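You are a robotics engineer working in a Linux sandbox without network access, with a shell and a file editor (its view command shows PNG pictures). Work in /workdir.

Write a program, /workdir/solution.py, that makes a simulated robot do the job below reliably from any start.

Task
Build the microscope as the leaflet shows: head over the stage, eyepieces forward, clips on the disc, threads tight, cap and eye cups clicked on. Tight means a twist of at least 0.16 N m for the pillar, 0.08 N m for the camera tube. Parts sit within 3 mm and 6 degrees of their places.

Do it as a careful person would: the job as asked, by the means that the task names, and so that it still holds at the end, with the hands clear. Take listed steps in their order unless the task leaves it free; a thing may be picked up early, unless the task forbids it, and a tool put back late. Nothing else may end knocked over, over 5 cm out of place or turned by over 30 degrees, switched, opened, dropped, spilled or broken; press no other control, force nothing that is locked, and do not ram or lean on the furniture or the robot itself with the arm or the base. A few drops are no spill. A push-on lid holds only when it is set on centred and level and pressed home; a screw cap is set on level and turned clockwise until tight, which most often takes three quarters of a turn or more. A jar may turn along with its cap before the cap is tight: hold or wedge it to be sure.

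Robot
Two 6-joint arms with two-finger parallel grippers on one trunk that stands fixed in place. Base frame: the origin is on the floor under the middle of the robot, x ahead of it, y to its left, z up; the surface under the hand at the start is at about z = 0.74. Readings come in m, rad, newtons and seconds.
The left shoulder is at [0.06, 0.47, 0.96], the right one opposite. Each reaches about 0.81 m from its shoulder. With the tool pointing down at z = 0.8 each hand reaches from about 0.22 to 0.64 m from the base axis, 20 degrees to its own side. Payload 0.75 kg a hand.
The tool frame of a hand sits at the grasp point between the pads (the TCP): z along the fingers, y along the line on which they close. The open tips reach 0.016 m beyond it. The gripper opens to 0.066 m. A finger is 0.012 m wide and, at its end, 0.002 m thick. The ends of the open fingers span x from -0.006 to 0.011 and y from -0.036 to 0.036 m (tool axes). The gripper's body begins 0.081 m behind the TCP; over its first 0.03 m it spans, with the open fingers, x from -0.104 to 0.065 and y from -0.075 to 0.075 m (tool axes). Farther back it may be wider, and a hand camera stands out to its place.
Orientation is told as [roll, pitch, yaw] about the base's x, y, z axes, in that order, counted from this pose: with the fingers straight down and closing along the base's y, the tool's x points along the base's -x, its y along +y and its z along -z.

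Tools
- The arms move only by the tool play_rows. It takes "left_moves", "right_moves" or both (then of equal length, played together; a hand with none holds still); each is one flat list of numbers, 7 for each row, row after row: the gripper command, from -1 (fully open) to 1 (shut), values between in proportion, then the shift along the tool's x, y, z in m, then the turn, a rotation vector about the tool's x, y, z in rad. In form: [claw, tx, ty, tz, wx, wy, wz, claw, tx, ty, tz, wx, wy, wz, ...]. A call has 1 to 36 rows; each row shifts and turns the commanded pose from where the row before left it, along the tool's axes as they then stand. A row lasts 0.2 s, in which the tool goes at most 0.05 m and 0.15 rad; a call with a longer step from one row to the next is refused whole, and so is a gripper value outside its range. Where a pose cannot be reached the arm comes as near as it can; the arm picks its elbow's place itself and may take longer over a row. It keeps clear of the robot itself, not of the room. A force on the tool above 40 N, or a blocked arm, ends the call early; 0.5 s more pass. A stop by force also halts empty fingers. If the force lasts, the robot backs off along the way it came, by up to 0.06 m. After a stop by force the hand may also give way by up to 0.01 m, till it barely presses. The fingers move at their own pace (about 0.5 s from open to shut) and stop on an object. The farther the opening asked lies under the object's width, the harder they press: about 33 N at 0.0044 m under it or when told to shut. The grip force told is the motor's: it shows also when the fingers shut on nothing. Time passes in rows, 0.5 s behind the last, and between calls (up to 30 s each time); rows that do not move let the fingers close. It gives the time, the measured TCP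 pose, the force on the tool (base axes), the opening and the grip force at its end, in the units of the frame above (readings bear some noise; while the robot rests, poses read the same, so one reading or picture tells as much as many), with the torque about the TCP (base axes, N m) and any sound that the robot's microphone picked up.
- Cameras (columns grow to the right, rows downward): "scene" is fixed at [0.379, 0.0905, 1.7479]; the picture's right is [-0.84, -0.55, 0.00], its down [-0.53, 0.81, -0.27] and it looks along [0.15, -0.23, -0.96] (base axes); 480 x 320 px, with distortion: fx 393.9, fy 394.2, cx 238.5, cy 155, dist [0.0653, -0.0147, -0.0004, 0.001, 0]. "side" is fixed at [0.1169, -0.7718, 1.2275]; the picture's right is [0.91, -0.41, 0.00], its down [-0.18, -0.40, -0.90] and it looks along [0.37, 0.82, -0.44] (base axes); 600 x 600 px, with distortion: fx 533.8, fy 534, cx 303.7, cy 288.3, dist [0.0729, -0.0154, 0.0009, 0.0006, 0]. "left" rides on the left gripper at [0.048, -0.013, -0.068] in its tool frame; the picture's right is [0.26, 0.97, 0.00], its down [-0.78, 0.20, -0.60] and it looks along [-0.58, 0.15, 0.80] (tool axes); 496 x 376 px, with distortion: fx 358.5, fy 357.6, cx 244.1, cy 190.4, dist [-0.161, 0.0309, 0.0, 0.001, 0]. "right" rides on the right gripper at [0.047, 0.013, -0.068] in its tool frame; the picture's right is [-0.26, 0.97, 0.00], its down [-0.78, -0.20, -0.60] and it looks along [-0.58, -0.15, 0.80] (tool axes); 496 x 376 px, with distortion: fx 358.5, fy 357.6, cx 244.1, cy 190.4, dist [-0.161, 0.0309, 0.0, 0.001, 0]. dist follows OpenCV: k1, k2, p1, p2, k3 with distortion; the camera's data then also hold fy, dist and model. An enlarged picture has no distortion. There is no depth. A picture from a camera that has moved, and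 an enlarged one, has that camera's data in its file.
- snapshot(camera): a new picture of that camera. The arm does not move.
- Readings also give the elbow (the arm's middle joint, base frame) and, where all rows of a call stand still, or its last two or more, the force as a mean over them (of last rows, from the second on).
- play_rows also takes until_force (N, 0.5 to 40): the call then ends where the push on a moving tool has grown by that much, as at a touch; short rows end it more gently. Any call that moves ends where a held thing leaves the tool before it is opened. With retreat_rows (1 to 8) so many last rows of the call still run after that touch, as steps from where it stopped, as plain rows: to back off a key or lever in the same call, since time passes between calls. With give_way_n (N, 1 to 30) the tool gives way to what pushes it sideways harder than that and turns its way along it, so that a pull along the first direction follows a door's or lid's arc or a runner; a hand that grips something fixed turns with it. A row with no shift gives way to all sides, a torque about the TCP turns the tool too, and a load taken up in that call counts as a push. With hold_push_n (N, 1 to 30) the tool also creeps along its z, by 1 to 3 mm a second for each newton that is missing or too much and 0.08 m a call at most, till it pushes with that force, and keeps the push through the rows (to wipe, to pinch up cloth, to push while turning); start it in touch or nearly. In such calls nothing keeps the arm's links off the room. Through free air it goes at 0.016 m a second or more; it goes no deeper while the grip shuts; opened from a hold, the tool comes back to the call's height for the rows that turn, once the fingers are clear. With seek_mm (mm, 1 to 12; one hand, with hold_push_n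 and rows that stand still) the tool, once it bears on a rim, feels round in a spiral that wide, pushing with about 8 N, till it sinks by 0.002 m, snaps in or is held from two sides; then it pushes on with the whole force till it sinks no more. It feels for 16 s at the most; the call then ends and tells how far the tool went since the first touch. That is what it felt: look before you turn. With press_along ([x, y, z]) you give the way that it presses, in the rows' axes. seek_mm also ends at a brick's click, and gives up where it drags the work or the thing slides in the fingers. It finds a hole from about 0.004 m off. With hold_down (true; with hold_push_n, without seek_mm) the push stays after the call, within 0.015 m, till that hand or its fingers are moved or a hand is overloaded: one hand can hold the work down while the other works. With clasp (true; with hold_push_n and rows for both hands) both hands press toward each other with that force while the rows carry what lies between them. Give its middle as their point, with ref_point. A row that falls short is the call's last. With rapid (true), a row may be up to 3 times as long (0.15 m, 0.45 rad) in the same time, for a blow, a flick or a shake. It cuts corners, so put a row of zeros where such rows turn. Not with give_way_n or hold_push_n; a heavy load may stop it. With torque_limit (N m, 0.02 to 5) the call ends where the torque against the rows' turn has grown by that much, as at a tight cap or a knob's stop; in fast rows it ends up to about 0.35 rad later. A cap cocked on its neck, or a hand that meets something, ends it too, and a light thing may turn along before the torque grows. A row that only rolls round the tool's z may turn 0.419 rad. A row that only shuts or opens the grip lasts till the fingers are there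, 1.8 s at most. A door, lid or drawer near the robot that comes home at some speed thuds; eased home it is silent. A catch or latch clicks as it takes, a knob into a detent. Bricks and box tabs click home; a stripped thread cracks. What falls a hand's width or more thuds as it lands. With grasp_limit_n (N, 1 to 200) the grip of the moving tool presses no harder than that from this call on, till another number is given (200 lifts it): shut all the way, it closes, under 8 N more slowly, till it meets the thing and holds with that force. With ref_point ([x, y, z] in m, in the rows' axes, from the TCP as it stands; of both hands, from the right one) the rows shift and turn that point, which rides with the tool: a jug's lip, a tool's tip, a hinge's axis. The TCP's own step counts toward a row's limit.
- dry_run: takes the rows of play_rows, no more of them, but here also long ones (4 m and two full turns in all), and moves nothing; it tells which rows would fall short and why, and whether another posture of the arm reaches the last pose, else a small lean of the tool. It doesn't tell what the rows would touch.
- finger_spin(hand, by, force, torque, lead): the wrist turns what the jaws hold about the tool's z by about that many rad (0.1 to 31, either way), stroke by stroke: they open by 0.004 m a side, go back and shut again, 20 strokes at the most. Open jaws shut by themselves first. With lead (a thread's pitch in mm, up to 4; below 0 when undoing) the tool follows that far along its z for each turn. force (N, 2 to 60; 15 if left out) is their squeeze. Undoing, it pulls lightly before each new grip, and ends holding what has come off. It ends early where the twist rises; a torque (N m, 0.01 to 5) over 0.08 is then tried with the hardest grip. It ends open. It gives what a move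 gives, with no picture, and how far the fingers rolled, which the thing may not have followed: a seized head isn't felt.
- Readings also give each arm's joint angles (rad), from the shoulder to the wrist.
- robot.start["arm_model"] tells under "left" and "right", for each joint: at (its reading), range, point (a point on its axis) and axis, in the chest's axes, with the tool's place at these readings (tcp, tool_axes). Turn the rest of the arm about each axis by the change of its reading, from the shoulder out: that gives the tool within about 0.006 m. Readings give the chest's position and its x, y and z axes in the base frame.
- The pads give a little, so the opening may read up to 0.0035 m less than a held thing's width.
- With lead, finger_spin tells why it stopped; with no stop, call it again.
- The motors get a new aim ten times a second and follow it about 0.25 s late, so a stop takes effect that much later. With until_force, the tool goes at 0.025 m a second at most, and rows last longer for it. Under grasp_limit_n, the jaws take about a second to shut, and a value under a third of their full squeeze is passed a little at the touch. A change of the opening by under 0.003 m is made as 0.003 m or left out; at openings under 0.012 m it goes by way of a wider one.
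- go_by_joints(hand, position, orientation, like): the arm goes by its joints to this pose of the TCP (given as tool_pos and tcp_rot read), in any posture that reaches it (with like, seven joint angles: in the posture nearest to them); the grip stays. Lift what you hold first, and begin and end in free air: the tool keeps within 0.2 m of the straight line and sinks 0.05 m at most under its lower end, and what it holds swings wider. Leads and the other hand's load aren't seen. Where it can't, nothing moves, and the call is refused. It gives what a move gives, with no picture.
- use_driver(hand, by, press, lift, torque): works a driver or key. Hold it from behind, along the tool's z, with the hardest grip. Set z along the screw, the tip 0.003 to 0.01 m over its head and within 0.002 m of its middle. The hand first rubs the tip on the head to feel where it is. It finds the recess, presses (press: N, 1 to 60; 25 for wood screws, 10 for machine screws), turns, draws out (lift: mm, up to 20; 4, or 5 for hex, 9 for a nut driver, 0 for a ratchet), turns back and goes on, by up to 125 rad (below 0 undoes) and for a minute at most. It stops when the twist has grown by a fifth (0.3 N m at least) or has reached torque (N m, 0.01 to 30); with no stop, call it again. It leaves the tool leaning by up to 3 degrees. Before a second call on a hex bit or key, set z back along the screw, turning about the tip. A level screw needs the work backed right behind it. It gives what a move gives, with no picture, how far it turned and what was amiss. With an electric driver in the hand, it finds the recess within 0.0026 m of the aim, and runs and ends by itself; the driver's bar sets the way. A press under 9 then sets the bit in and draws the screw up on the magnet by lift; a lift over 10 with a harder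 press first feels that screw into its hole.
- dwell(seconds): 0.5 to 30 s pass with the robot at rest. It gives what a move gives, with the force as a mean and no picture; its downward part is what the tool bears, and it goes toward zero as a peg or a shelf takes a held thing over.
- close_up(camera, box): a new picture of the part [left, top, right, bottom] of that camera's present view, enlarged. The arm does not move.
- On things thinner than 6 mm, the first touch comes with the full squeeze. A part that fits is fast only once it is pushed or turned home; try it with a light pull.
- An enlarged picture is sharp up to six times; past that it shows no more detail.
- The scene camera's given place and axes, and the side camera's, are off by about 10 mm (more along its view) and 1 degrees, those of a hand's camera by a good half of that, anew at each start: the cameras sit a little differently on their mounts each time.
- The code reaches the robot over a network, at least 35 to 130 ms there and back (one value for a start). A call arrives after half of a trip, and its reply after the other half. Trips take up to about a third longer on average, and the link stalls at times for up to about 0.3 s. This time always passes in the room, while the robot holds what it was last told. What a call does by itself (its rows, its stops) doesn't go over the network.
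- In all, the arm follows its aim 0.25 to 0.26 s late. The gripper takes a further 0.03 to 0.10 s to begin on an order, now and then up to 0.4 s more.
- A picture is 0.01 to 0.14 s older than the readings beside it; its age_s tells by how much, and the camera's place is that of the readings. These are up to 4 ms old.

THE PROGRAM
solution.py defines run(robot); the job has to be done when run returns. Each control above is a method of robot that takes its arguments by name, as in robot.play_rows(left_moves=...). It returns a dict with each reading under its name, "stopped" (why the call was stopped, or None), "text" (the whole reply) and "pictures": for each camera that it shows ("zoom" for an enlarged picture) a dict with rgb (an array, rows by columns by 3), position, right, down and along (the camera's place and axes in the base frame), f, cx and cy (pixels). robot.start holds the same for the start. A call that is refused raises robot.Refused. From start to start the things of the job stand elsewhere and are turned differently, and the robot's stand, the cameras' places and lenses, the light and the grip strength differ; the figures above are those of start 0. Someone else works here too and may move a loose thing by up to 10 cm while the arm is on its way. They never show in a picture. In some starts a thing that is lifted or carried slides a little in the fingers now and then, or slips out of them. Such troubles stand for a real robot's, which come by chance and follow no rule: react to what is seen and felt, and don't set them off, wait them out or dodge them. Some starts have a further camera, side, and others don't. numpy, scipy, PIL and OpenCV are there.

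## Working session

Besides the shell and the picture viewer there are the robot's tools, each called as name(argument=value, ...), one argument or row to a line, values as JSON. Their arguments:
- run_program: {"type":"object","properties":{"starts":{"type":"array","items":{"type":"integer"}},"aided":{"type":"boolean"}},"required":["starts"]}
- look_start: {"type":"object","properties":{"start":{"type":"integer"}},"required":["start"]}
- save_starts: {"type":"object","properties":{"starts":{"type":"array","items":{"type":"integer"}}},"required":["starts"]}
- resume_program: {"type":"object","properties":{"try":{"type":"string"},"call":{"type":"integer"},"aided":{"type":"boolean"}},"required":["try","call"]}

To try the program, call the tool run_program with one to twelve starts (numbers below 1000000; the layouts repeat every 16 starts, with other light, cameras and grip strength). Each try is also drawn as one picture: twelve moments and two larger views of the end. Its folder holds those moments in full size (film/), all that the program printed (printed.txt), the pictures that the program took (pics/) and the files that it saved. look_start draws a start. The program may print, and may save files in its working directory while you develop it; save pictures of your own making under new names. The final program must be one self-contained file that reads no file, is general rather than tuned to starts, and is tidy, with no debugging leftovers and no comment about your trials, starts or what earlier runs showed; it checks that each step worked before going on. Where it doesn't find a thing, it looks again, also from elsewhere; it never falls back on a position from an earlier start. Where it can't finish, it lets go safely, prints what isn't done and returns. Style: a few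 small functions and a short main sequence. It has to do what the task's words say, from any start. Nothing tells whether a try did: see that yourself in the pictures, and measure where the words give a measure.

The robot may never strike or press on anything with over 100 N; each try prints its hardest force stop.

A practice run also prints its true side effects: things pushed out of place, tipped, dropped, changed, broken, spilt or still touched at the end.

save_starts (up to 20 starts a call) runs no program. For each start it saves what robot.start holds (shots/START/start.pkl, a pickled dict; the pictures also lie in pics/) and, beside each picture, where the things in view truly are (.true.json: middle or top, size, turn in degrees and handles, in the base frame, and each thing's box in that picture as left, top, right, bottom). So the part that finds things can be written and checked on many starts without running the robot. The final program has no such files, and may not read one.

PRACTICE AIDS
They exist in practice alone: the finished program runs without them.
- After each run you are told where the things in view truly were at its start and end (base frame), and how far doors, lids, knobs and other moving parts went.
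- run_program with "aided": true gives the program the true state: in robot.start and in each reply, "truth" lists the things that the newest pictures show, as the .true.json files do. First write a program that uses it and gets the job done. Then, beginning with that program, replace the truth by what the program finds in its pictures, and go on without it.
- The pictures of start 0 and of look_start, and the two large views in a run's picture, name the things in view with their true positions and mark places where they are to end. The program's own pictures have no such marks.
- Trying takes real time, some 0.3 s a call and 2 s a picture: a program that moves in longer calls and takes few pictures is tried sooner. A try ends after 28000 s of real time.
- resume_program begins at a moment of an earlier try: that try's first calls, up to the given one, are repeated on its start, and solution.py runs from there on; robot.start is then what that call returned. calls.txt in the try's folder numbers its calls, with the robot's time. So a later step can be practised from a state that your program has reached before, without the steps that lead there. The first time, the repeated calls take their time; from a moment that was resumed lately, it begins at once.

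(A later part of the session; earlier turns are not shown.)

```bash
cd /workdir; cat src/d_arm.py src/e_room.py src/f_calib.py
```

```text
# ---------------------------------------------------------------- one arm

STIFFNESS = np.array([200.0, 200.0, 500.0, 90.0, 140.0, 30.0])
LEARNING = np.array([0.15, 0.4, 0.25, 0.0, 0.1, 0.0])
OPEN = 0.066
MASS = {"pillar": 0.25, "arm": 0.35, "head": 0.55, "camera": 0.06, "eyepiece": 0.04}
LIFTABLE = 12.0


class Trouble(Exception):
    """A step did not come out as it should."""


class Arm:
    """Moves the true tool: it allows for the errors of the readings and for the friction in the joints."""

    def __init__(self, robot, name):
        self.robot, self.name, start = robot, name, robot.start
        self.shoulder = np.add(start["chest position"], start["arm_model"][name]["point"][1])
        self.mirror = np.array([-1, 1, 1, -1, 1, -1]) if name == "left" else np.ones(6)
        self.errors = np.zeros(18)
        self.way = np.ones(6)
        self.lag = np.zeros((2, 6))
        self.claw, self.held, self.hold, self.course, self.sounds = -1.0, None, None, None, 0
        self.note(start)
        self.aim = self.reading
        self.picture_box = [0, 0, *start["pictures"][name]["rgb"].shape[1::-1]]
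        self.last_view = View(start["pictures"][name])
        self.mount = self.given_mount = inv(self.reading) @ self.last_view.T

    def note(self, reply):
        get = lambda key: np.array(reply[f"{self.name}_{key}"])
        self.reading = frame(get("tool_pos"), Rotation.from_euler("xyz", get("tcp_rot")).as_matrix() @ DOWN_AXES)
        rough = get("joint angles")[[0, 1, 3, 4, 5, 6]] * self.mirror + [0, KINK, -KINK, 0, 0, 0]
        fine = inverse(self.shoulder, self.reading, rough)
        self.q = rough if fine is None or abs(fine - rough).max() > 0.006 else (fine + rough) / 2
        self.gap, self.force, self.torque = float(get("finger_gap")), get("ft_force"), get("torque")
        self.reply = reply
        self.sounds += "click" in reply["text"] or "snap" in reply["text"]

    def burden(self, q):
        """The moment of the held part's weight about each joint."""
        if self.held is None:
            return np.zeros(6)
        T, axes, places = forward(self.shoulder, q)
        return (np.cross(put(self.held.mesh.middle, T @ self.hold) - places, -9.8 * MASS.get(self.held.kind, 0.02) * UP) * axes).sum(1)

    def overload(self, q, thing):
        """By how many N m the arm and this load outweigh what the shoulder can raise; it can still hold and lower more."""
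        reach = np.hypot(*(forward(self.shoulder, q)[0][:2, 3] - self.shoulder[:2]))
        return weight(self.shoulder, q)[1] + 9.8 * reach * MASS.get(thing and thing.kind, 0) - LIFTABLE

    def bias(self, q, errors):
        return errors[:6] + np.r_[0, errors[[6, 7, 8, 8]], 0] * (weight(self.shoulder, q) + self.burden(q))

    def pose(self, q=None, errors=None):
        """Where the tool truly is at these joint readings."""
        q, errors = self.q if q is None else q, self.errors if errors is None else errors
        return moved(forward(self.shoulder + errors[9:12], q + self.bias(q, errors))[0], errors[12:])

    def joints(self, T):
        """The joint readings that put the tool at T, or None where it cannot be."""
        true = inverse(self.shoulder + self.errors[9:12], T @ inv(moved(np.eye(4), self.errors[12:])))
        if true is None:
            return None
        q = true - self.bias(true - self.errors[:6], self.errors)
        return q if (q > LOW).all() and (q < HIGH).all() else None

    def trail(self, q, way):
        """How far each joint rests from its command after moving this way."""
        own, burden = weight(self.shoulder, q), self.burden(q)
        middle = np.array([0, 0.16, 0.07, 0, 0, 0]) * abs(own)
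        half = [0.07, 0, 0, 0.03, 0.08, 0.03] + np.array([0, 0.125, 0.055, 0, 0, 0]) * abs(own + burden)
        return np.radians(middle - way * half) + burden / STIFFNESS + np.where(way > 0, *self.lag)

    def send(self, commands, **options):
        """Plays rows through these commanded joint angles; tells whether they all ran."""
        rows, aim = [], self.aim
        for q in commands:
            step = twist(np.eye(4), inv(aim) @ forward(self.shoulder, q)[0])
            pieces = 1 + int(max(np.linalg.norm(step[:3]) / 0.048, np.linalg.norm(step[3:]) / 0.145))
            start = aim
            for k in range(1, pieces + 1):
                goal = moved(start, step * k / pieces)
                rows.append([self.claw, *twist(np.eye(4), inv(aim) @ goal)])
                aim = goal
        return self.play(rows, **options)

    def play(self, rows, **options):
        for k in range(0, len(rows), 36):
            self.note(self.robot.play_rows(**{self.name + "_moves": np.ravel(rows[k:k + 36]).tolist()}, **options))
            if self.reply["stopped"]:
                self.aim = self.reading
                return False
            if "out of reach" in self.reply["text"]:
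                self.jump(self.q)
                return False
            for row in rows[k:k + 36]:
                self.aim = moved(self.aim, row[1:])
        return True

    def follow(self, path, learn=False, **options):
        """Goes through these joint readings, taking up the joints' slack wherever one turns back."""
        commands, last = [], self.q
        for q in path:
            way = np.where(abs(q - last) > 0.0012, np.sign(q - last), self.way)
            if way[1] != self.way[1]:
                commands.append(last - self.trail(last, way))
            self.way, last = way, q
            commands.append(q - self.trail(q, way))
        done = self.send(commands, **options)
        if done and learn:
            self.lag[(self.way < 0).astype(int), np.arange(6)] += LEARNING * np.clip(self.q - last, -0.01, 0.01)
        return done

    def sweep(self, *stops):
        """Goes from stop to stop in joint space."""
        path, last = [], self.q
        for q in stops:
            length = np.linalg.norm(self.pose(q)[:3, 3] - self.pose(last)[:3, 3])
            toil = (last - q)[1] * (max(self.overload(last, self.held), self.overload(q, self.held)) > -0.8)
            count = 1 + int(max(abs(q - last).max() / 0.09, length / 0.035, toil / 0.012))
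            path += list(np.linspace(last, q, count + 1)[1:])
            last = q
        if not self.follow(path, learn=True):
            raise Trouble(f"the {self.name} arm was stopped on its way")

    def line(self, *goals, pace=0.012, **options):
        """Goes straight from tool pose to tool pose, by at most pace per row."""
        start, path = self.pose(), [self.q]
        for goal in goals:
            step = twist(np.eye(4), inv(start) @ goal)
            count = 1 + int(max(np.linalg.norm(step[:3]), 0.2 * np.linalg.norm(step[3:])) / pace)
            for k in range(1, count + 1):
                path.append(self.joints(moved(start, step * k / count)))
                if path[-1] is None or abs(path[-1] - path[-2]).max() > 2:
                    raise Trouble(f"a place is out of the {self.name} arm's reach")
            start = goal
        return self.follow(path[1:], **options)

    def slant(self, goal, direction, slope=0.3):
        """Sets the course of a feed: a line to the goal, so slanted that waist, shoulder and elbow never have to turn back on it."""
        waist, shoulder, elbow = np.linalg.inv(jacobian(self.shoulder, self.joints(goal)))[:3, :3]
        steer = np.array([waist, elbow, direction])
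        sideways, rates = np.linalg.inv(steer)[:, :2], steer[:2] @ direction
        way = np.where(rates > [0, 0.2], 1, -1)
        most = rates[1] - shoulder @ direction / (shoulder @ sideways[:, 1]) if rates[1] > 0.2 else np.inf
        wanted = way * np.maximum(way * rates, slope / np.linalg.norm(sideways, axis=0))
        line = direction + sideways @ (np.minimum(wanted, [np.inf, abs(most) / 2]) - rates)
        self.course = line, steer, way, abs(most)
        return line

    def run_up(self, goal, direction, distance, slope=0.3):
        """Goes down the course to the start of a feed."""
        line = self.slant(goal, direction, slope)
        return self.line(*[shifted(goal, -d * line) for d in (distance + 0.01, distance)], pace=0.006, learn=True)

    def shift(self, step):
        return self.play([[self.claw, *(step @ self.aim[:3, :3]), 0, 0, 0]])

    def softness(self, direction):
        """How far the tool gives way for each newton."""
        return ((direction @ jacobian(self.shoulder, self.q)[:3]) ** 2 / STIFFNESS).sum()

    def feed(self, goal, point=np.zeros(3), short=0.0, pace=0.001):
        """Steers a point of the tool down the course to its goal, or short of it, till it meets something; gives what it misses by."""
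        line, steer, way, most = self.course
        lost, free, miss = 0.0, self.force, put(point, goal) - put(point, self.pose())
        while miss @ steer[2] > short + pace / 2 and lost < 0.004 + 6 * self.softness(steer[2]):
            left = miss @ steer[2]
            step = np.clip(left / 4, pace, 4 * pace)
            turns = steer[:2] @ (step * line + 0.7 * np.clip(miss - left * line, -0.003, 0.003))
            if not self.shift(np.linalg.solve(steer, [*np.minimum(way * np.maximum(way * turns, 0), [np.inf, most * step]), step])):
                break
            miss = put(point, goal) - put(point, self.pose())
            gain = left - miss @ steer[2]
            lost = lost + step - gain if gain < 0.3 * step else 0.0
            if (free - self.force) @ steer[2] > 10:
                break
        if lost > 0.002 and not self.reply["stopped"]:
            self.shift(-lost * line)
        return miss

    def drive(self, direction, depth, force, goal=None, shakes=0):
        """Pushes straight ahead, harder where it is held up, till it is that deep, clicks or bears this force; gives how far it got."""
        start, heard = self.pose(), self.sounds
        offset, across = self.q - inverse(self.shoulder, self.aim, self.q), np.cross(direction, [0, 1, 0])
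        got, push, step, stalls = 0.0, 0.0, 0.0015, 0
        while got < depth and stalls < 2 + shakes * (got < min(0.008, depth - 0.0035) or got < depth - 0.006) and self.sounds == heard:
            guide = start if goal is None or got < 0.008 else shifted(goal, direction * ((start - goal)[:3, 3] @ direction))
            shake = min(0.002, 0.0005 * stalls) * (stalls > 1) * rot(2.4 * stalls * direction) @ across
            q = self.joints(shifted(guide, (got + step) * direction + shake))
            if q is None:
                break
            J = jacobian(self.shoulder, q)
            rates = np.linalg.solve(J, np.r_[direction + shake / 0.001, 0, 0, 0])
            edge, other = self.trail(q, np.sign(rates)), self.trail(q, -np.sign(rates))
            offset = np.where((abs(offset - edge) > 0.4 * abs(other - edge)) & (abs(rates) > 0.25), edge, offset)
            if not self.send([q - offset + J[:3].T @ direction * push / STIFFNESS]):
                break
            gain = (self.pose() - start)[:3, 3] @ direction - got
            got += max(gain, 0)
            if gain < 0.4 * step:
                push, step, stalls = min(force, 1.3 * push + 1.5), 0.0015, stalls + (push >= force)
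            else:
                push, stalls = max(0, push - gain / self.softness(direction)), 0
                step = np.clip(min(got, depth - got) / 4, 0.0015, 0.008)
        self.send([self.q - offset])
        self.way = np.where(offset > self.trail(self.q, np.zeros(6)), -1, 1)
        return got

    def jump(self, q):
        """Goes by the joints through free air, which also makes the commanded pose known."""
        T = forward(self.shoulder, q)[0]
        like = np.insert((q - [0, KINK, -KINK, 0, 0, 0]) * self.mirror, 2, 0)
        angles = Rotation.from_matrix(T[:3, :3] @ DOWN_AXES).as_euler("xyz")
        self.note(self.robot.go_by_joints(hand=self.name, position=T[:3, 3].tolist(), orientation=angles.tolist(), like=like.tolist()))
        self.aim = T

    def open(self, gap=OPEN):
        self.claw = float(np.clip(1 - gap / 0.033, -1, 1))
        self.play([[self.claw, 0, 0, 0, 0, 0, 0]] * 2)

    def shut(self, force):
        self.claw = 1.0
        self.play([[1, 0, 0, 0, 0, 0, 0]] * 6, grasp_limit_n=force)

    def look(self):
        """A picture from the hand, with the camera's true pose."""
        reply = self.robot.close_up(camera=self.name, box=self.picture_box)
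        view = View(reply["pictures"]["zoom"])
        self.q = self.q + np.linalg.solve(jacobian(self.shoulder, self.q), twist(self.reading, view.T @ inv(self.given_mount)))
        self.reading, view.T = view.T @ inv(self.given_mount), self.pose() @ self.mount
        self.last_view = view
        return view


# ---------------------------------------------------------------- things, free space and ways through it

TABLE = 0.74


class Thing:
    """A part or holder and its pose; it rides on the thing that it has been fitted to."""

    def __init__(self, kind, T):
        self.kind, self.T, self.mesh, self.parent = kind, T, SHAPES[kind], None
        self.riders = []

    def move_to(self, T):
        for rider in self.riders:
            rider.move_to(T @ inv(self.T) @ rider.T)
        self.T = T

    def join(self, parent):
        self.parent = parent
        parent.riders.append(self)


def solid_points(spacing, *sections):
    """Points on a solid that is given by sections (x0, x1, y0, y1, z at x0, z at x1)."""
    return Mesh(loft([[(x1, y0, z1), (x1, y1, z1), (x0, y1, z0), (x0, y0, z0)] for x0, x1, y0, y1, z0, z1 in sections], BLACK)).cloud(spacing)


FINGER = np.r_[solid_points(0.005, (-23, 15, 5, 23, -34, -34), (-5, 5, 0, 2, 16, 16)),
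               solid_points(0.012, (-30, 23, 6, 28, -78, -78), (-30, 23, 6, 28, -52, -52), (-23, 15, 5, 23, -34, -34))]
PALM = np.r_[solid_points(0.014, (-36, 29, -75, 75, -118, -118), (-30, 23, -75, 75, -78, -78)),
             solid_points(0.012, (38, 61, -24, 24, -90, -80), (38, 52, -24, 24, -76, -66)),
             solid_points(0.014, (-115, -76, -26, 26, -129, -145), (-101, -40, -26, 26, -94, -118))]


def hand_points(arm, q, gap):
    """Points on the hand and forearm, each with a radius; the fingertips come first."""
    T, (_, _, at_joint) = arm.pose(q), forward(arm.shoulder, q + arm.errors[:6])
    finger = FINGER[np.argsort(-FINGER[:, 2])] + [0, gap / 2, 0]
    near = put(np.r_[np.stack([finger, finger * [1, -1, 1]], 1).reshape(-1, 3), PALM], T)
    links = np.r_[np.linspace(put(-0.125 * UP, T), at_joint[4], 4), np.linspace(at_joint[4], at_joint[2], 9)]
    return np.r_[near, links], np.repeat([0, 0.01, 0.045], [2 * len(FINGER), len(PALM), len(links)])


TIPS = 2 * int((FINGER[:, 2] > -0.004).sum())


def waypoints(arm, q):
    """Postures round this one: first drawn back and raised, then at random."""
    rng = np.random.default_rng(int(arm.reply["clock"]))
    backs = [arm.joints(shifted(arm.pose(q) @ frame(-back * UP), rise * UP)) for back in (0.04, 0.1) for rise in (0.01, 0.08)]
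    backs = [b for b in backs if strain(b) < 10 and abs(b - q).max() < 1]
    raised = [q + [0, -lift - fold, 1.6 * fold, 0, -0.6 * fold * np.cos(q[3]), 0] for lift in (0.08, 0.16, 0.3, 0.5) for fold in (0, 0.25, -lift)]
    scattered = (q + size * rng.normal([0, -0.6, 0, 0, 0, 0], [0.5, 0.5, 0.8, 0.7, 0.7, 0.7]) for size in np.linspace(0.1, 0.8, 60))
    return [np.clip(q, LOW + [0, 0, 0.25, 0, 0.15, 0], HIGH) for q in (*raised, *backs, *scattered)]


def route(start, goal, near_start, near_goal, passable, name):
    """The shortest chain of postures, grown from both ends, whose legs are passable."""
    outward, inward, tried = [[start]], [[goal]], set()
    length = lambda chain: np.linalg.norm(np.diff(chain, axis=0) * [2, 2, 1.3, 0.6, 0.6, 0.3], axis=1).sum()
    for first, last in itertools.pairwise((0, 0, 6, 16, 36, 76)):
        for a, b in zip(near_start[first:last], near_goal[first:last]):
            outward += itertools.islice((chain + [a] for chain in outward[:5] if passable(chain[-1], a)), 1)
            inward += itertools.islice(([b] + chain for chain in inward[:5] if passable(b, chain[0])), 1)
        pairs = set(itertools.product(range(len(outward)), range(len(inward)))) - tried
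        for i, j in sorted(pairs, key=lambda pair: length(outward[pair[0]] + inward[pair[1]]))[:200]:
            tried.add((i, j))
            if passable(outward[i][-1], inward[j][0]):
                return outward[i][1:] + inward[j]
    raise Trouble(f"no free way for the {name} arm")


class Room:
    """The things on the table and the two arms."""

    def __init__(self, robot):
        self.robot, self.things = robot, []
        self.right_edge, self.left_edge = -0.26, 0.18
        self.arms = [Arm(robot, name) for name in ("right", "left")]

    def all(self, kind):
        return [thing for thing in self.things if thing.kind == kind]

    def one(self, kind):
        return self.all(kind)[0]

    def other(self, arm):
        return self.arms[arm is self.arms[0]]

    def space(self, points, radii, things, spared=()):
        """The least distance of these balls from the furniture and the things; fingertips may come near the spared ones."""
        x, y, z = points.T
        furniture = np.minimum.reduce([z - TABLE + 0.006 * (np.arange(len(z)) < TIPS) * bool(spared),
                                       np.maximum(x - 0.19, z - 0.84),
                                       np.maximum((0.765 - x) * 0.88 + (z - TABLE) * 0.47, z - 1.03),
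                                       np.maximum.reduce([self.left_edge - y, 0.42 - x, z - TABLE - 0.025])])
        least = min(0.06, (furniture - radii).min())
        for thing in things:
            first, room_for = (TIPS, np.maximum(radii[TIPS:] - 0.007, 0)) if thing in spared else (0, radii)
            local, tree = put(points[first:], inv(thing.T)), thing.mesh.tree
            near = np.linalg.norm(np.maximum(0, np.maximum(tree.mins - local, local - tree.maxes)), axis=1) - room_for < least
            if near.any():
                least = min(least, (tree.query(local[near])[0] - room_for[near]).min())
        return least

    def clearance(self, arm, q, gap=None, skip=(), spared=(), load=None, alone=True):
        """The free space round the arm at these joint readings, and round the load (points in the tool frame)."""
        points, radii = hand_points(arm, q, arm.gap if gap is None else gap)
        if load is not None:
            points, radii = np.r_[points, put(load, arm.pose(q))], np.r_[radii, np.zeros(len(load))]
        least = self.space(points, radii, [t for t in self.things if t not in skip and t is not arm.held], spared)
        other = self.other(arm)
        if not alone and np.linalg.norm(other.reading[:3, 3] - points[0]) < 0.5:
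            theirs, their_radii = hand_points(other, other.q, other.gap)
            distance, k = cKDTree(theirs).query(points)
            least = min(least, (distance - radii - their_radii[k]).min() - 0.01)
        return least

    def travel(self, arm, goal, margin=0.03):
        """Takes the arm and its load to these joint readings, round whatever stands between."""
        if goal is None:
            raise Trouble(f"a place is out of the {arm.name} arm's reach")
        load = None if arm.held is None else put(arm.held.mesh.coarse, arm.hold)
        room_at = lambda q: self.clearance(arm, q, load=load, alone=False)
        ends = [(arm.pose(q)[:3, 3], room_at(q)) for q in (arm.q, goal)]

        def free(q):
            tip = arm.pose(q)[:3, 3]
            return room_at(q) >= min(margin, *(space + 0.15 * np.linalg.norm(tip - end) - 0.002 for end, space in ends))

        def passable(a, b):
            path = np.linspace(a, b, 2 + int(abs((b - a) * [2, 2, 1.3, 1, 1, 0.6]).max() / 0.05))[1:]
            return (b[1] > a[1] - 0.001 or all(arm.overload(q, arm.held) < 0.6 for q in path)) \
                and all(free(q) for first in (3, 1, 2, 0) for q in path[first::4])

        arm.sweep(*route(arm.q, goal, waypoints(arm, arm.q), waypoints(arm, goal), passable, arm.name))

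    def home(self, arm):
        side = np.sign(arm.shoulder[1])
        return inverse(arm.shoulder, tool([0.24, 0.7 * side, 1.06], 0.8 * side, 0.1))

    def park(self, arm):
        if abs(arm.q - self.home(arm)).max() > 0.1:
            self.travel(arm, self.home(arm))

    def scene(self, view, arm=None, but=None):
        """Everything that may hide something else from this camera, in its frame."""
        world = inv(view.T)
        meshes = [(t.mesh, world @ t.T) for t in self.things if t is not but and (arm is None or t is not arm.held)]
        if arm is not None:
            meshes.append((fingers(arm.gap), inv(arm.mount)))
            if arm.held not in (None, but):
                meshes.append((arm.held.mesh, inv(arm.mount) @ arm.hold))
        return meshes


def strain(q):
    """How awkward a posture is: nearly stretched, with the wrist nearly straight or wound up."""
    if q is None or q[2] < 0.36 or q[4] < 0.24:
        return np.inf
    return (0.6 / q[2]) ** 2 + (0.3 / q[4]) ** 2 + 0.1 * q[3] ** 2 + 0.04 * q[5] ** 2


def sights(room, arm, point, near, far, margin):
    """Easy and free postures from which the hand's camera looks at a point."""
    rng, outward = np.random.default_rng(int(arm.reply["clock"])), np.arctan2(*(point - arm.shoulder)[1::-1])
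    for _ in range(2000):
        camera = tool(point, outward + rng.uniform(-1.2, 1.2), rng.uniform(0.3, 1.05), rng.uniform(-1.3, 1.3) + np.pi / 2)
        q = arm.joints(camera @ frame(-rng.uniform(near, far) * UP) @ inv(arm.mount))
        if strain(q) < 2.5 and room.clearance(arm, q) > margin:
            yield q


# ---------------------------------------------------------------- calibration of an arm on the microscope's base

ERROR_SPREAD = np.r_[[0.05] * 6, 0.003, 0.003, 0.008, [0.02] * 3, [0.005] * 3, [0.015] * 3]
FINGERTIPS = (0.0039, 0.0, 0.0)
BASE_MARKS = np.array([(x, y, 0.02) for x in (-0.1, 0, 0.1) for y in (-0.07, 0.07)])


def viewpoints(room, arm, count):
    """Postures, as unlike as can be, from which the hand's camera sees the base."""
    found = list(itertools.islice(sights(room, arm, put(0.02 * UP, room.one("base").T), 0.2, 0.34, 0.055), 120))
    chosen = [min(found, key=strain)]
    while len(chosen) < count:
        chosen.append(max(found, key=lambda q: min(np.linalg.norm((q - c) * [2, 2, 1.5, 1, 1, 0.7]) for c in chosen)))
    order = chosen[:1]
    while len(order) < count:
        order.append(min((q for q in chosen if not any(q is o for o in order)), key=lambda q: abs(q - order[-1]).sum()))
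    return order


def solve_errors(arm, base, sightings):
    """Fits the arm's errors to the base's poses as its camera saw them; gives each sighting's misfit in pixels."""
    def misfits(errors):
        pairs = [(put(BASE_MARKS, inv(arm.pose(q, errors) @ arm.mount) @ base.T), put(BASE_MARKS, T)) for q, T in sightings]
        return np.array([310 * (a[:, :2] / a[:, 2:] - b[:, :2] / b[:, 2:]).ravel() for a, b in pairs])

    def residuals(x):
        errors = x * ERROR_SPREAD
        return np.r_[np.arcsinh(misfits(errors) / 1.5).ravel() * 1.5, x]

    arm.errors = least_squares(residuals, arm.errors / ERROR_SPREAD + 1e-3, max_nfev=25).x * ERROR_SPREAD
    return np.sqrt((misfits(arm.errors) ** 2).mean(1))


def find_fingers(arm, views):
    """The camera's pose on the tool, from the fingers' outline: they alone stay dark in every picture."""
    view = copy.copy(views[0])
    view.__dict__.pop("slopes", None)
    bright = np.sort([v.image for v in views], axis=0)[-2]
    level = cv2.threshold(bright.mean(2).clip(0, 255).astype(np.uint8), 0, 255, cv2.THRESH_OTSU)[0]
    view.image = bright.clip(level - 12, level + 12)
    mesh, usual, tries = fingers(arm.gap), inv(moved(np.eye(4), arm.errors[12:]) @ arm.mount) @ frame(FINGERTIPS), []
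    mesh.crease[:] = False
    for depth in np.arange(-0.006, 0.007, 0.003):
        start = shifted(usual, depth * UP)
        start = shifted(start, put(0.01 * UP, slide(view, mesh, start, 30)[0]) - put(0.01 * UP, start))
        tries.append(fit(view, mesh, start, usual, [0.004] * 3 + [0.005] * 3, reaches=(8, 8, 6, 6, 4, 4, 3, 3, 2, 2)))
    T, quality = max(tries, key=lambda found: found[1])
    if quality < 0.4:
        raise Trouble(f"the {arm.name} fingers were not recognised")
    return inv(T)


def calibrate(room, arm):
    """Finds the errors of the arm's readings and the true place of its camera."""
    base, views, sightings = room.one("base"), [], []
    for q in viewpoints(room, arm, 9):
        room.travel(arm, q, 0.05)
        view = arm.look()
        views.append(view)
        others = room.scene(view, arm, base)
        T = slide(view, base.mesh, inv(view.T) @ base.T, 70 if len(sightings) < 4 else 30, others)[0]
        for _ in range(2):
            others = [(m, T @ inv(base.T) @ view.T @ U) for m, U in room.scene(view, None, base)] + others[-1:]
            T, quality = fit(view, base.mesh, T, T, [0.02] * 3 + [0.1] * 3, others, (10, 8, 6, 5, 4, 3, 2, 2, 1.5, 1.5))
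        if quality > 0.4:
            sightings.append((arm.q, T))
            misfit = solve_errors(arm, base, sightings)
    if len(sightings) < 6 or np.sort(misfit)[5] > 2:
        raise Trouble(f"the {arm.name} camera did not recognise the base")
    mount = find_fingers(arm, views)
    arm.errors[12:] = twist(np.eye(4), moved(np.eye(4), arm.errors[12:]) @ arm.mount @ inv(mount))
    arm.mount = mount
```

```bash
cd /workdir; cat src/h_handle.py
```

```text
# ---------------------------------------------------------------- picking up and setting down

STANDING = [0.02, 0.02, 0.0015, 0.004, 0.004, 0.2]
ANY_WAY = list(np.radians(np.arange(0, 360, 15)))
PADS = 0.012 * UP


class Grip:
    """How a part is taken: the points between the pads (best first), the width there, the squeeze and the ways the hand may head."""

    def __init__(self, points, width, force, headings=None, tilts=range(0, 70, 10)):
        self.points, self.width, self.force = np.array(points) / 1000, width / 1000, force
        self.headings, self.tilts = headings, np.radians(tilts)
        self.opening = min(OPEN, self.width + 0.018)

    def poses(self):
        """Tool poses in the part's frame, each with a cost for its point, the hand's tilt and its camera's slant."""
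        for (rank, point), heading, tilt in itertools.product(enumerate(self.points), self.headings or [0], self.tilts):
            for roll, slant in ((0, tilt + 0.63), (np.pi, abs(tilt - 0.63)))[:1 + (tilt > 0)]:
                yield 0.3 * rank + 0.5 * (1 - np.cos(tilt)) + (slant / 1.2) ** 4, tool(point, heading, tilt, roll) @ frame(-PADS)


class Way:
    """A hand and its grasp (the tool's pose in the part's frame)."""

    def __init__(self, arm, cost, grasp):
        self.arm, self.cost, self.grasp = arm, cost, grasp


GRIPS = {
    "disc": Grip([(0, 0, 8.5)], 56, 15),
    "clip": Grip([(0, 0, 17)], 13, 30, ANY_WAY),
    "pillar": Grip([(0, 0, 120), (0, 0, 150), (0, 0, 95)], 22, 35, tilts=range(40, 95, 10)),
    "collar": Grip([(0, 0, 8)], 38, 15, tilts=range(30, 70, 10)),
    "arm": Grip([(-1, 0, 42)], 40, 40, [0], range(20, 70, 5)),
    "cap": Grip([(0, 0, 8)], 26, 25),
    "head": Grip([(12, 0, 70), (16, 0, 72), (19, 0, 75), (19, 0, 80)], 57.2, 40, [0], range(0, 40, 5)),
    "tube": Grip([(0, 0, 32)], 30, 20),
    "camera": Grip([(0, 0, 36)], 40, 25),
    "eyepiece": Grip([(0, 0, 28)], 30, 25),
    "cup": Grip([(0, 0, 13)], 36, 30),
}


TWISTS = {
    "pillar": Grip([(0, 0, 70)], 28, 200, tilts=range(30, 91, 10)),
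    "tube": Grip([(0, 0, 20), (0, 0, 32)], 30, 200, tilts=range(30, 91, 10)),
    "head": Grip([(0, 0, 9), (0, 0, 13)], 49.6, 200, tilts=range(70, 91, 5)),
}


def spins(T, free):
    return [T @ yawed((0, 0, 0), a) for a in ANY_WAY] if free else [T]


class Station:
    """A place where a part is taken or left: its possible poses, how high it rises above them, and a pose it swings on to."""

    def __init__(self, room, thing, poses, rise, spared, taking=False, swing=None):
        self.room, self.thing, self.poses, self.rise, self.spared = room, thing, poses, rise, spared
        self.taking, self.swing = taking, swing
        self.known = {}

    def rate(self, way):
        """The cost of the easiest pose for this hand and grasp, and that pose."""
        if way not in self.known:
            arm, grip, ranked, best = way.arm, GRIPS[self.thing.kind], [], (np.inf, None)
            for T in self.poses:
                postures = [arm.joints(T @ way.grasp)]
                if strain(postures[0]) < 8:
                    near = [shifted(T, self.rise * T[:3, 2]) @ way.grasp] + [T @ way.grasp @ frame(-back * UP) for back in (0.02, 0.04, 0.06)]
                    if self.swing is not None:
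                        near += [moved(T, twist(np.eye(4), inv(T) @ self.swing) * share) @ way.grasp for share in (0.33, 0.67, 1)]
                    postures += [arm.joints(U) for U in near]
                    if max(map(strain, postures)) < 8 and max(abs(q - postures[0]).max() for q in postures) < 1.2:
                        heavy = max(0, arm.overload(postures[0], self.thing)) * (2 if self.taking else 0.5)
                        ranked.append((max(map(strain, postures)) + heavy, T, postures))
            gap, skip = (grip.opening, []) if self.taking else (grip.width + 0.008, [self.thing])
            for cost, T, postures in sorted(ranked, key=lambda option: option[0]):
                if cost < best[0]:
                    space = min(self.room.clearance(arm, q, gap, skip, self.spared) for q in postures)
                    if space > 0.003 and cost + 0.006 / space < best[0]:
                        best = cost + 0.006 / space, T
            self.known[way] = best
        return self.known[way]


def source(room, thing):
    holders = [thing] + [t for t in room.things if t.kind in ("rest", "cradle", "foot")]
    return Station(room, thing, spins(thing.T, GRIPS[thing.kind].headings is None), 0.03, holders, True)


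def best_way(ways, start, end, bound=12):
    """The cheapest way from one station to another, with its cost."""
    best = bound, None
    for way in ways:
        if way.cost < best[0] and way.cost + end.rate(way)[0] < best[0]:
            best = min(best, (way.cost + end.rate(way)[0] + 0.4 * start.rate(way)[0], way), key=lambda option: option[0])
    return best


def spots(room, thing):
    """Free places on the table for a part."""
    rng, others = np.random.default_rng(len(room.things)), [t for t in room.things if t is not thing]
    heading = turn_of(room.one("base").T[:3, :3])[2]
    for _ in range(1500):
        T = yawed((rng.uniform(0.26, 0.68), rng.uniform(room.right_edge, room.left_edge), TABLE), heading + rng.uniform(-1.3, 1.3))
        points = put(thing.mesh.coarse, T)
        if points[:, 1].min() > room.right_edge - 0.02 and room.space(points + 0.02 * UP, np.zeros(len(points)), []) > 0.015 \
                and min(t.mesh.tree.query(put(points, inv(t.T)), distance_upper_bound=0.02)[0].min() for t in others) > 0.02:
            yield T


def plan(room, thing, goal):
    """The way to take a part and the station to bring it to: the goal, or a spot where it can be taken anew."""
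    ways = sorted((Way(arm, cost, grasp) for arm in room.arms for cost, grasp in GRIPS[thing.kind].poses()), key=lambda way: way.cost)
    start = source(room, thing)
    cost, way = best_way(ways, start, goal)
    best = cost, way, goal
    if cost > 4.5:
        first, last = (sorted(ways, key=lambda way: way.cost + station.rate(way)[0])[:12] for station in (start, goal))
        for T in itertools.islice(spots(room, thing), 60):
            stand_in = Thing(thing.kind, T)
            onward = best_way(last, source(room, stand_in), goal, best[0] - 1.5)
            if onward[1] is not None:
                spot = Station(room, thing, spins(T, GRIPS[thing.kind].headings is None), 0.03, [thing])
                cost, way = best_way(first, start, spot, 8)
                if way is not None and max(onward[0], cost - 1.5) + 1.5 < best[0]:
                    best = max(onward[0], cost - 1.5) + 1.5, way, spot
    if best[1] is None:
        raise Trouble(f"no hand can bring the {thing.kind} to its place")
    thing.T = start.rate(best[1])[1]
    return best[1:]


def locate(room, arm, thing, view, spread=STANDING, span=0.012, guesses=()):
    """Corrects a thing's pose from a picture; gives the share of its outline that was found."""
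    starts = [inv(view.T) @ T for T in (thing.T, *guesses)]
    T, quality = search(view, thing.mesh, starts, spread, room.scene(view, arm, thing), span)
    if quality > 0.3:
        thing.move_to(view.T @ T)
    return quality


def check_hold(room, arm, view, spread):
    """Corrects the held part's pose in the hand from a picture, also where it has slid or swivelled between the pads."""
    mesh, camera, down = arm.held.mesh, inv(arm.mount), -UP @ arm.pose()[:3, :3] * [1, 0, 1]
    others, prior = [(fingers(arm.gap), camera)], camera @ arm.hold
    T, quality = search(view, mesh, [prior], spread, others, 0.002)
    if quality < 0.8:
        starts = [camera @ frame(PADS + sunk * down, rot([0, a, 0])) @ frame(-PADS) @ arm.hold
                  for sunk in (0, 0.006, 0.012, 0.02) for a in (0, -0.09, 0.09)]
        slid = search(view, mesh, starts, [0.003] * 3 + [0.05, 0.05, 5 * spread[5]], others, 0.005)
        if slid[1] > quality + 0.08:
            T, quality = slid
    if quality > 0.3:
        arm.hold = arm.mount @ T
    return quality


def haul(room, arm):
    """Slides a part that is too heavy to be raised so far out along the table, toward the shoulder."""
    start, ways = arm.pose(), []
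    inward = (arm.shoulder - start[:3, 3]) * [1, 1, 0]
    load = put(arm.held.mesh.coarse, arm.hold)
    load = load[put(load, start)[:, 2] > TABLE + 0.02]
    for a in np.radians(range(-50, 51, 10)):
        space = 0.02
        for length in np.arange(0.01, 0.2, 0.01):
            T = shifted(start, length * rot(a * UP) @ inward / np.linalg.norm(inward) + 0.002 * UP)
            q = arm.joints(T)
            if q is None:
                break
            space = min(space, room.clearance(arm, q, load=load) + 0.1 * length)
            if arm.overload(q, arm.held) < 0:
                ways.append((space - 0.03 * length, T))
                break
    if ways:
        arm.line(max(ways, key=lambda way: way[0])[1], pace=0.005)


def reach_for(room, arm, thing, grasp, grip, mark, spread):
    """Puts the open fingers round a thing, guided by the sight of the mark: the thing itself or what it rides on."""
    back = lambda distance: thing.T @ grasp @ frame(-distance * UP)
    arm.open()
    room.travel(arm, arm.joints(back(0.06)))
    if locate(room, arm, mark, arm.look(), spread) < 0.35:
        raise Trouble(f"the {mark.kind} is not where it was")
    ahead = back(0)[:3, 2]
    arm.run_up(back(0), ahead, 0.028, min(0.2, 12 * (grip.opening - grip.width)))
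    locate(room, arm, mark, arm.look(), np.minimum(spread, [0.002, 0.002, 0.001, 0.004, 0.004, 0.04]), 0.002)
    arm.open(grip.opening)
    if arm.feed(back(0), pace=0.002) @ ahead > 0.006:
        raise Trouble(f"the fingers did not get round the {thing.kind}")


def close_on(arm, thing, grip):
    arm.shut(grip.force)
    if not -0.006 < arm.gap - grip.width < 0.004:
        raise Trouble(f"the fingers did not get hold of the {thing.kind}")


def pick(room, arm, thing, grasp):
    grip = GRIPS[thing.kind]
    spread = STANDING[:5] + [1e-4 if grip.headings is None else 0.2]
    reach_for(room, arm, thing, grasp, grip, thing, spread)
    before = arm.pose()
    close_on(arm, thing, grip)
    arm.held, arm.hold = thing, inv(before) @ thing.T
    arm.hold[1, 3] -= put(PADS, arm.hold @ grasp)[1]
    if thing.kind == "head" and arm.overload(arm.q, thing) > 0.15:
        haul(room, arm)
    arm.line(shifted(arm.pose(), 0.03 * UP), pace=0.005)
    if check_hold(room, arm, arm.look(), [0.002] * 3 + [0.02, 0.02, spread[5] / 4]) < 0.3:
        raise Trouble(f"the {thing.kind} is not in the hand")


def in_sight(room, arm, q, thing):
    """The points of a thing's outline that the hand's camera would see at these joint readings."""
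    view = copy.copy(arm.last_view)
    view.T = arm.pose(q) @ arm.mount
    return put(outline(view, thing.mesh, inv(view.T) @ thing.T, room.scene(view, arm, thing), 2000)[0], thing.T)


def go_and_look(room, arm, *things):
    """A picture from where the empty hand sees these things well."""
    points = np.concatenate([put(thing.mesh.v, thing.T) for thing in things])
    middle, distance = (points.min(0) + points.max(0)) / 2, 0.13 + 0.4 * np.linalg.norm(np.ptp(points, axis=0))
    found = list(itertools.islice(sights(room, arm, middle, distance, distance + 0.05, 0.03), 20))
    if not found:
        raise Trouble(f"the {things[0].kind} cannot be looked at")
    room.park(room.other(arm))
    room.travel(arm, max(found, key=lambda q: np.prod([len(in_sight(room, arm, q, thing)) for thing in things]) / (6 + strain(q))))
    return arm.look()


def best_sight(room, arm, pose, target, mouth):
    """A posture near the tool pose from which the hand's load leaves most of the target's mouth in sight."""
    found, load = [], put(arm.held.mesh.coarse, arm.hold)
    for step in itertools.product((0, -0.04, 0.04), (0, -0.045, 0.045), (-0.02, -0.05)):
        q = arm.joints(shifted(pose @ frame(step), max(0, 0.005 - (pose[:3, :3] @ step)[2]) * UP))
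        if strain(q) < 4 and room.clearance(arm, q, load=load) > 0.008:
            seen = in_sight(room, arm, q, target)
            found.append((np.exp(-np.linalg.norm(seen - mouth, axis=1) / 0.04).sum() * (1 - 4 * np.linalg.norm(step)), q))
    if not found:
        raise Trouble(f"the {target.kind} cannot be looked at")
    return max(found, key=lambda sight: sight[0])[1]


def hold_spread(arm):
    return [0.001] * 3 + [0.01, 0.01, 1e-4 if GRIPS[arm.held.kind].headings is None else 0.02]


def come_down(room, arm, goal, direction, distance):
    """Travels to the upper end of the course to a tool pose and goes down it to this distance."""
    if arm.joints(goal) is None:
        raise Trouble(f"a place is out of the {arm.name} arm's reach")
    room.travel(arm, arm.joints(shifted(goal, -(distance + 0.01) * arm.slant(goal, direction))), 0.015)
    arm.run_up(goal, direction, distance)


def release(room, arm, rise=0.05):
    thing = arm.held
    thing.move_to(arm.pose() @ arm.hold)
    arm.open(min(OPEN, arm.gap + 0.016))
    arm.held = None
    arm.line(arm.pose() @ frame(-rise * UP), pace=0.008)


def set_down(room, arm, T):
    """Leaves the held part standing on the table."""
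    thing = arm.held
    come_down(room, arm, T @ inv(arm.hold), -UP, 0.018)
    check_hold(room, arm, arm.look(), hold_spread(arm))
    arm.run_up(T @ inv(arm.hold), -UP, 0.01)
    arm.feed(T @ inv(arm.hold), arm.hold[:3, 3], 0.002, 0.002)
    arm.drive(-UP, 0.008, 2)
    release(room, arm)
    thing.T = frame([*thing.T[:2, 3], T[2, 3]], T[:3, :3])
```

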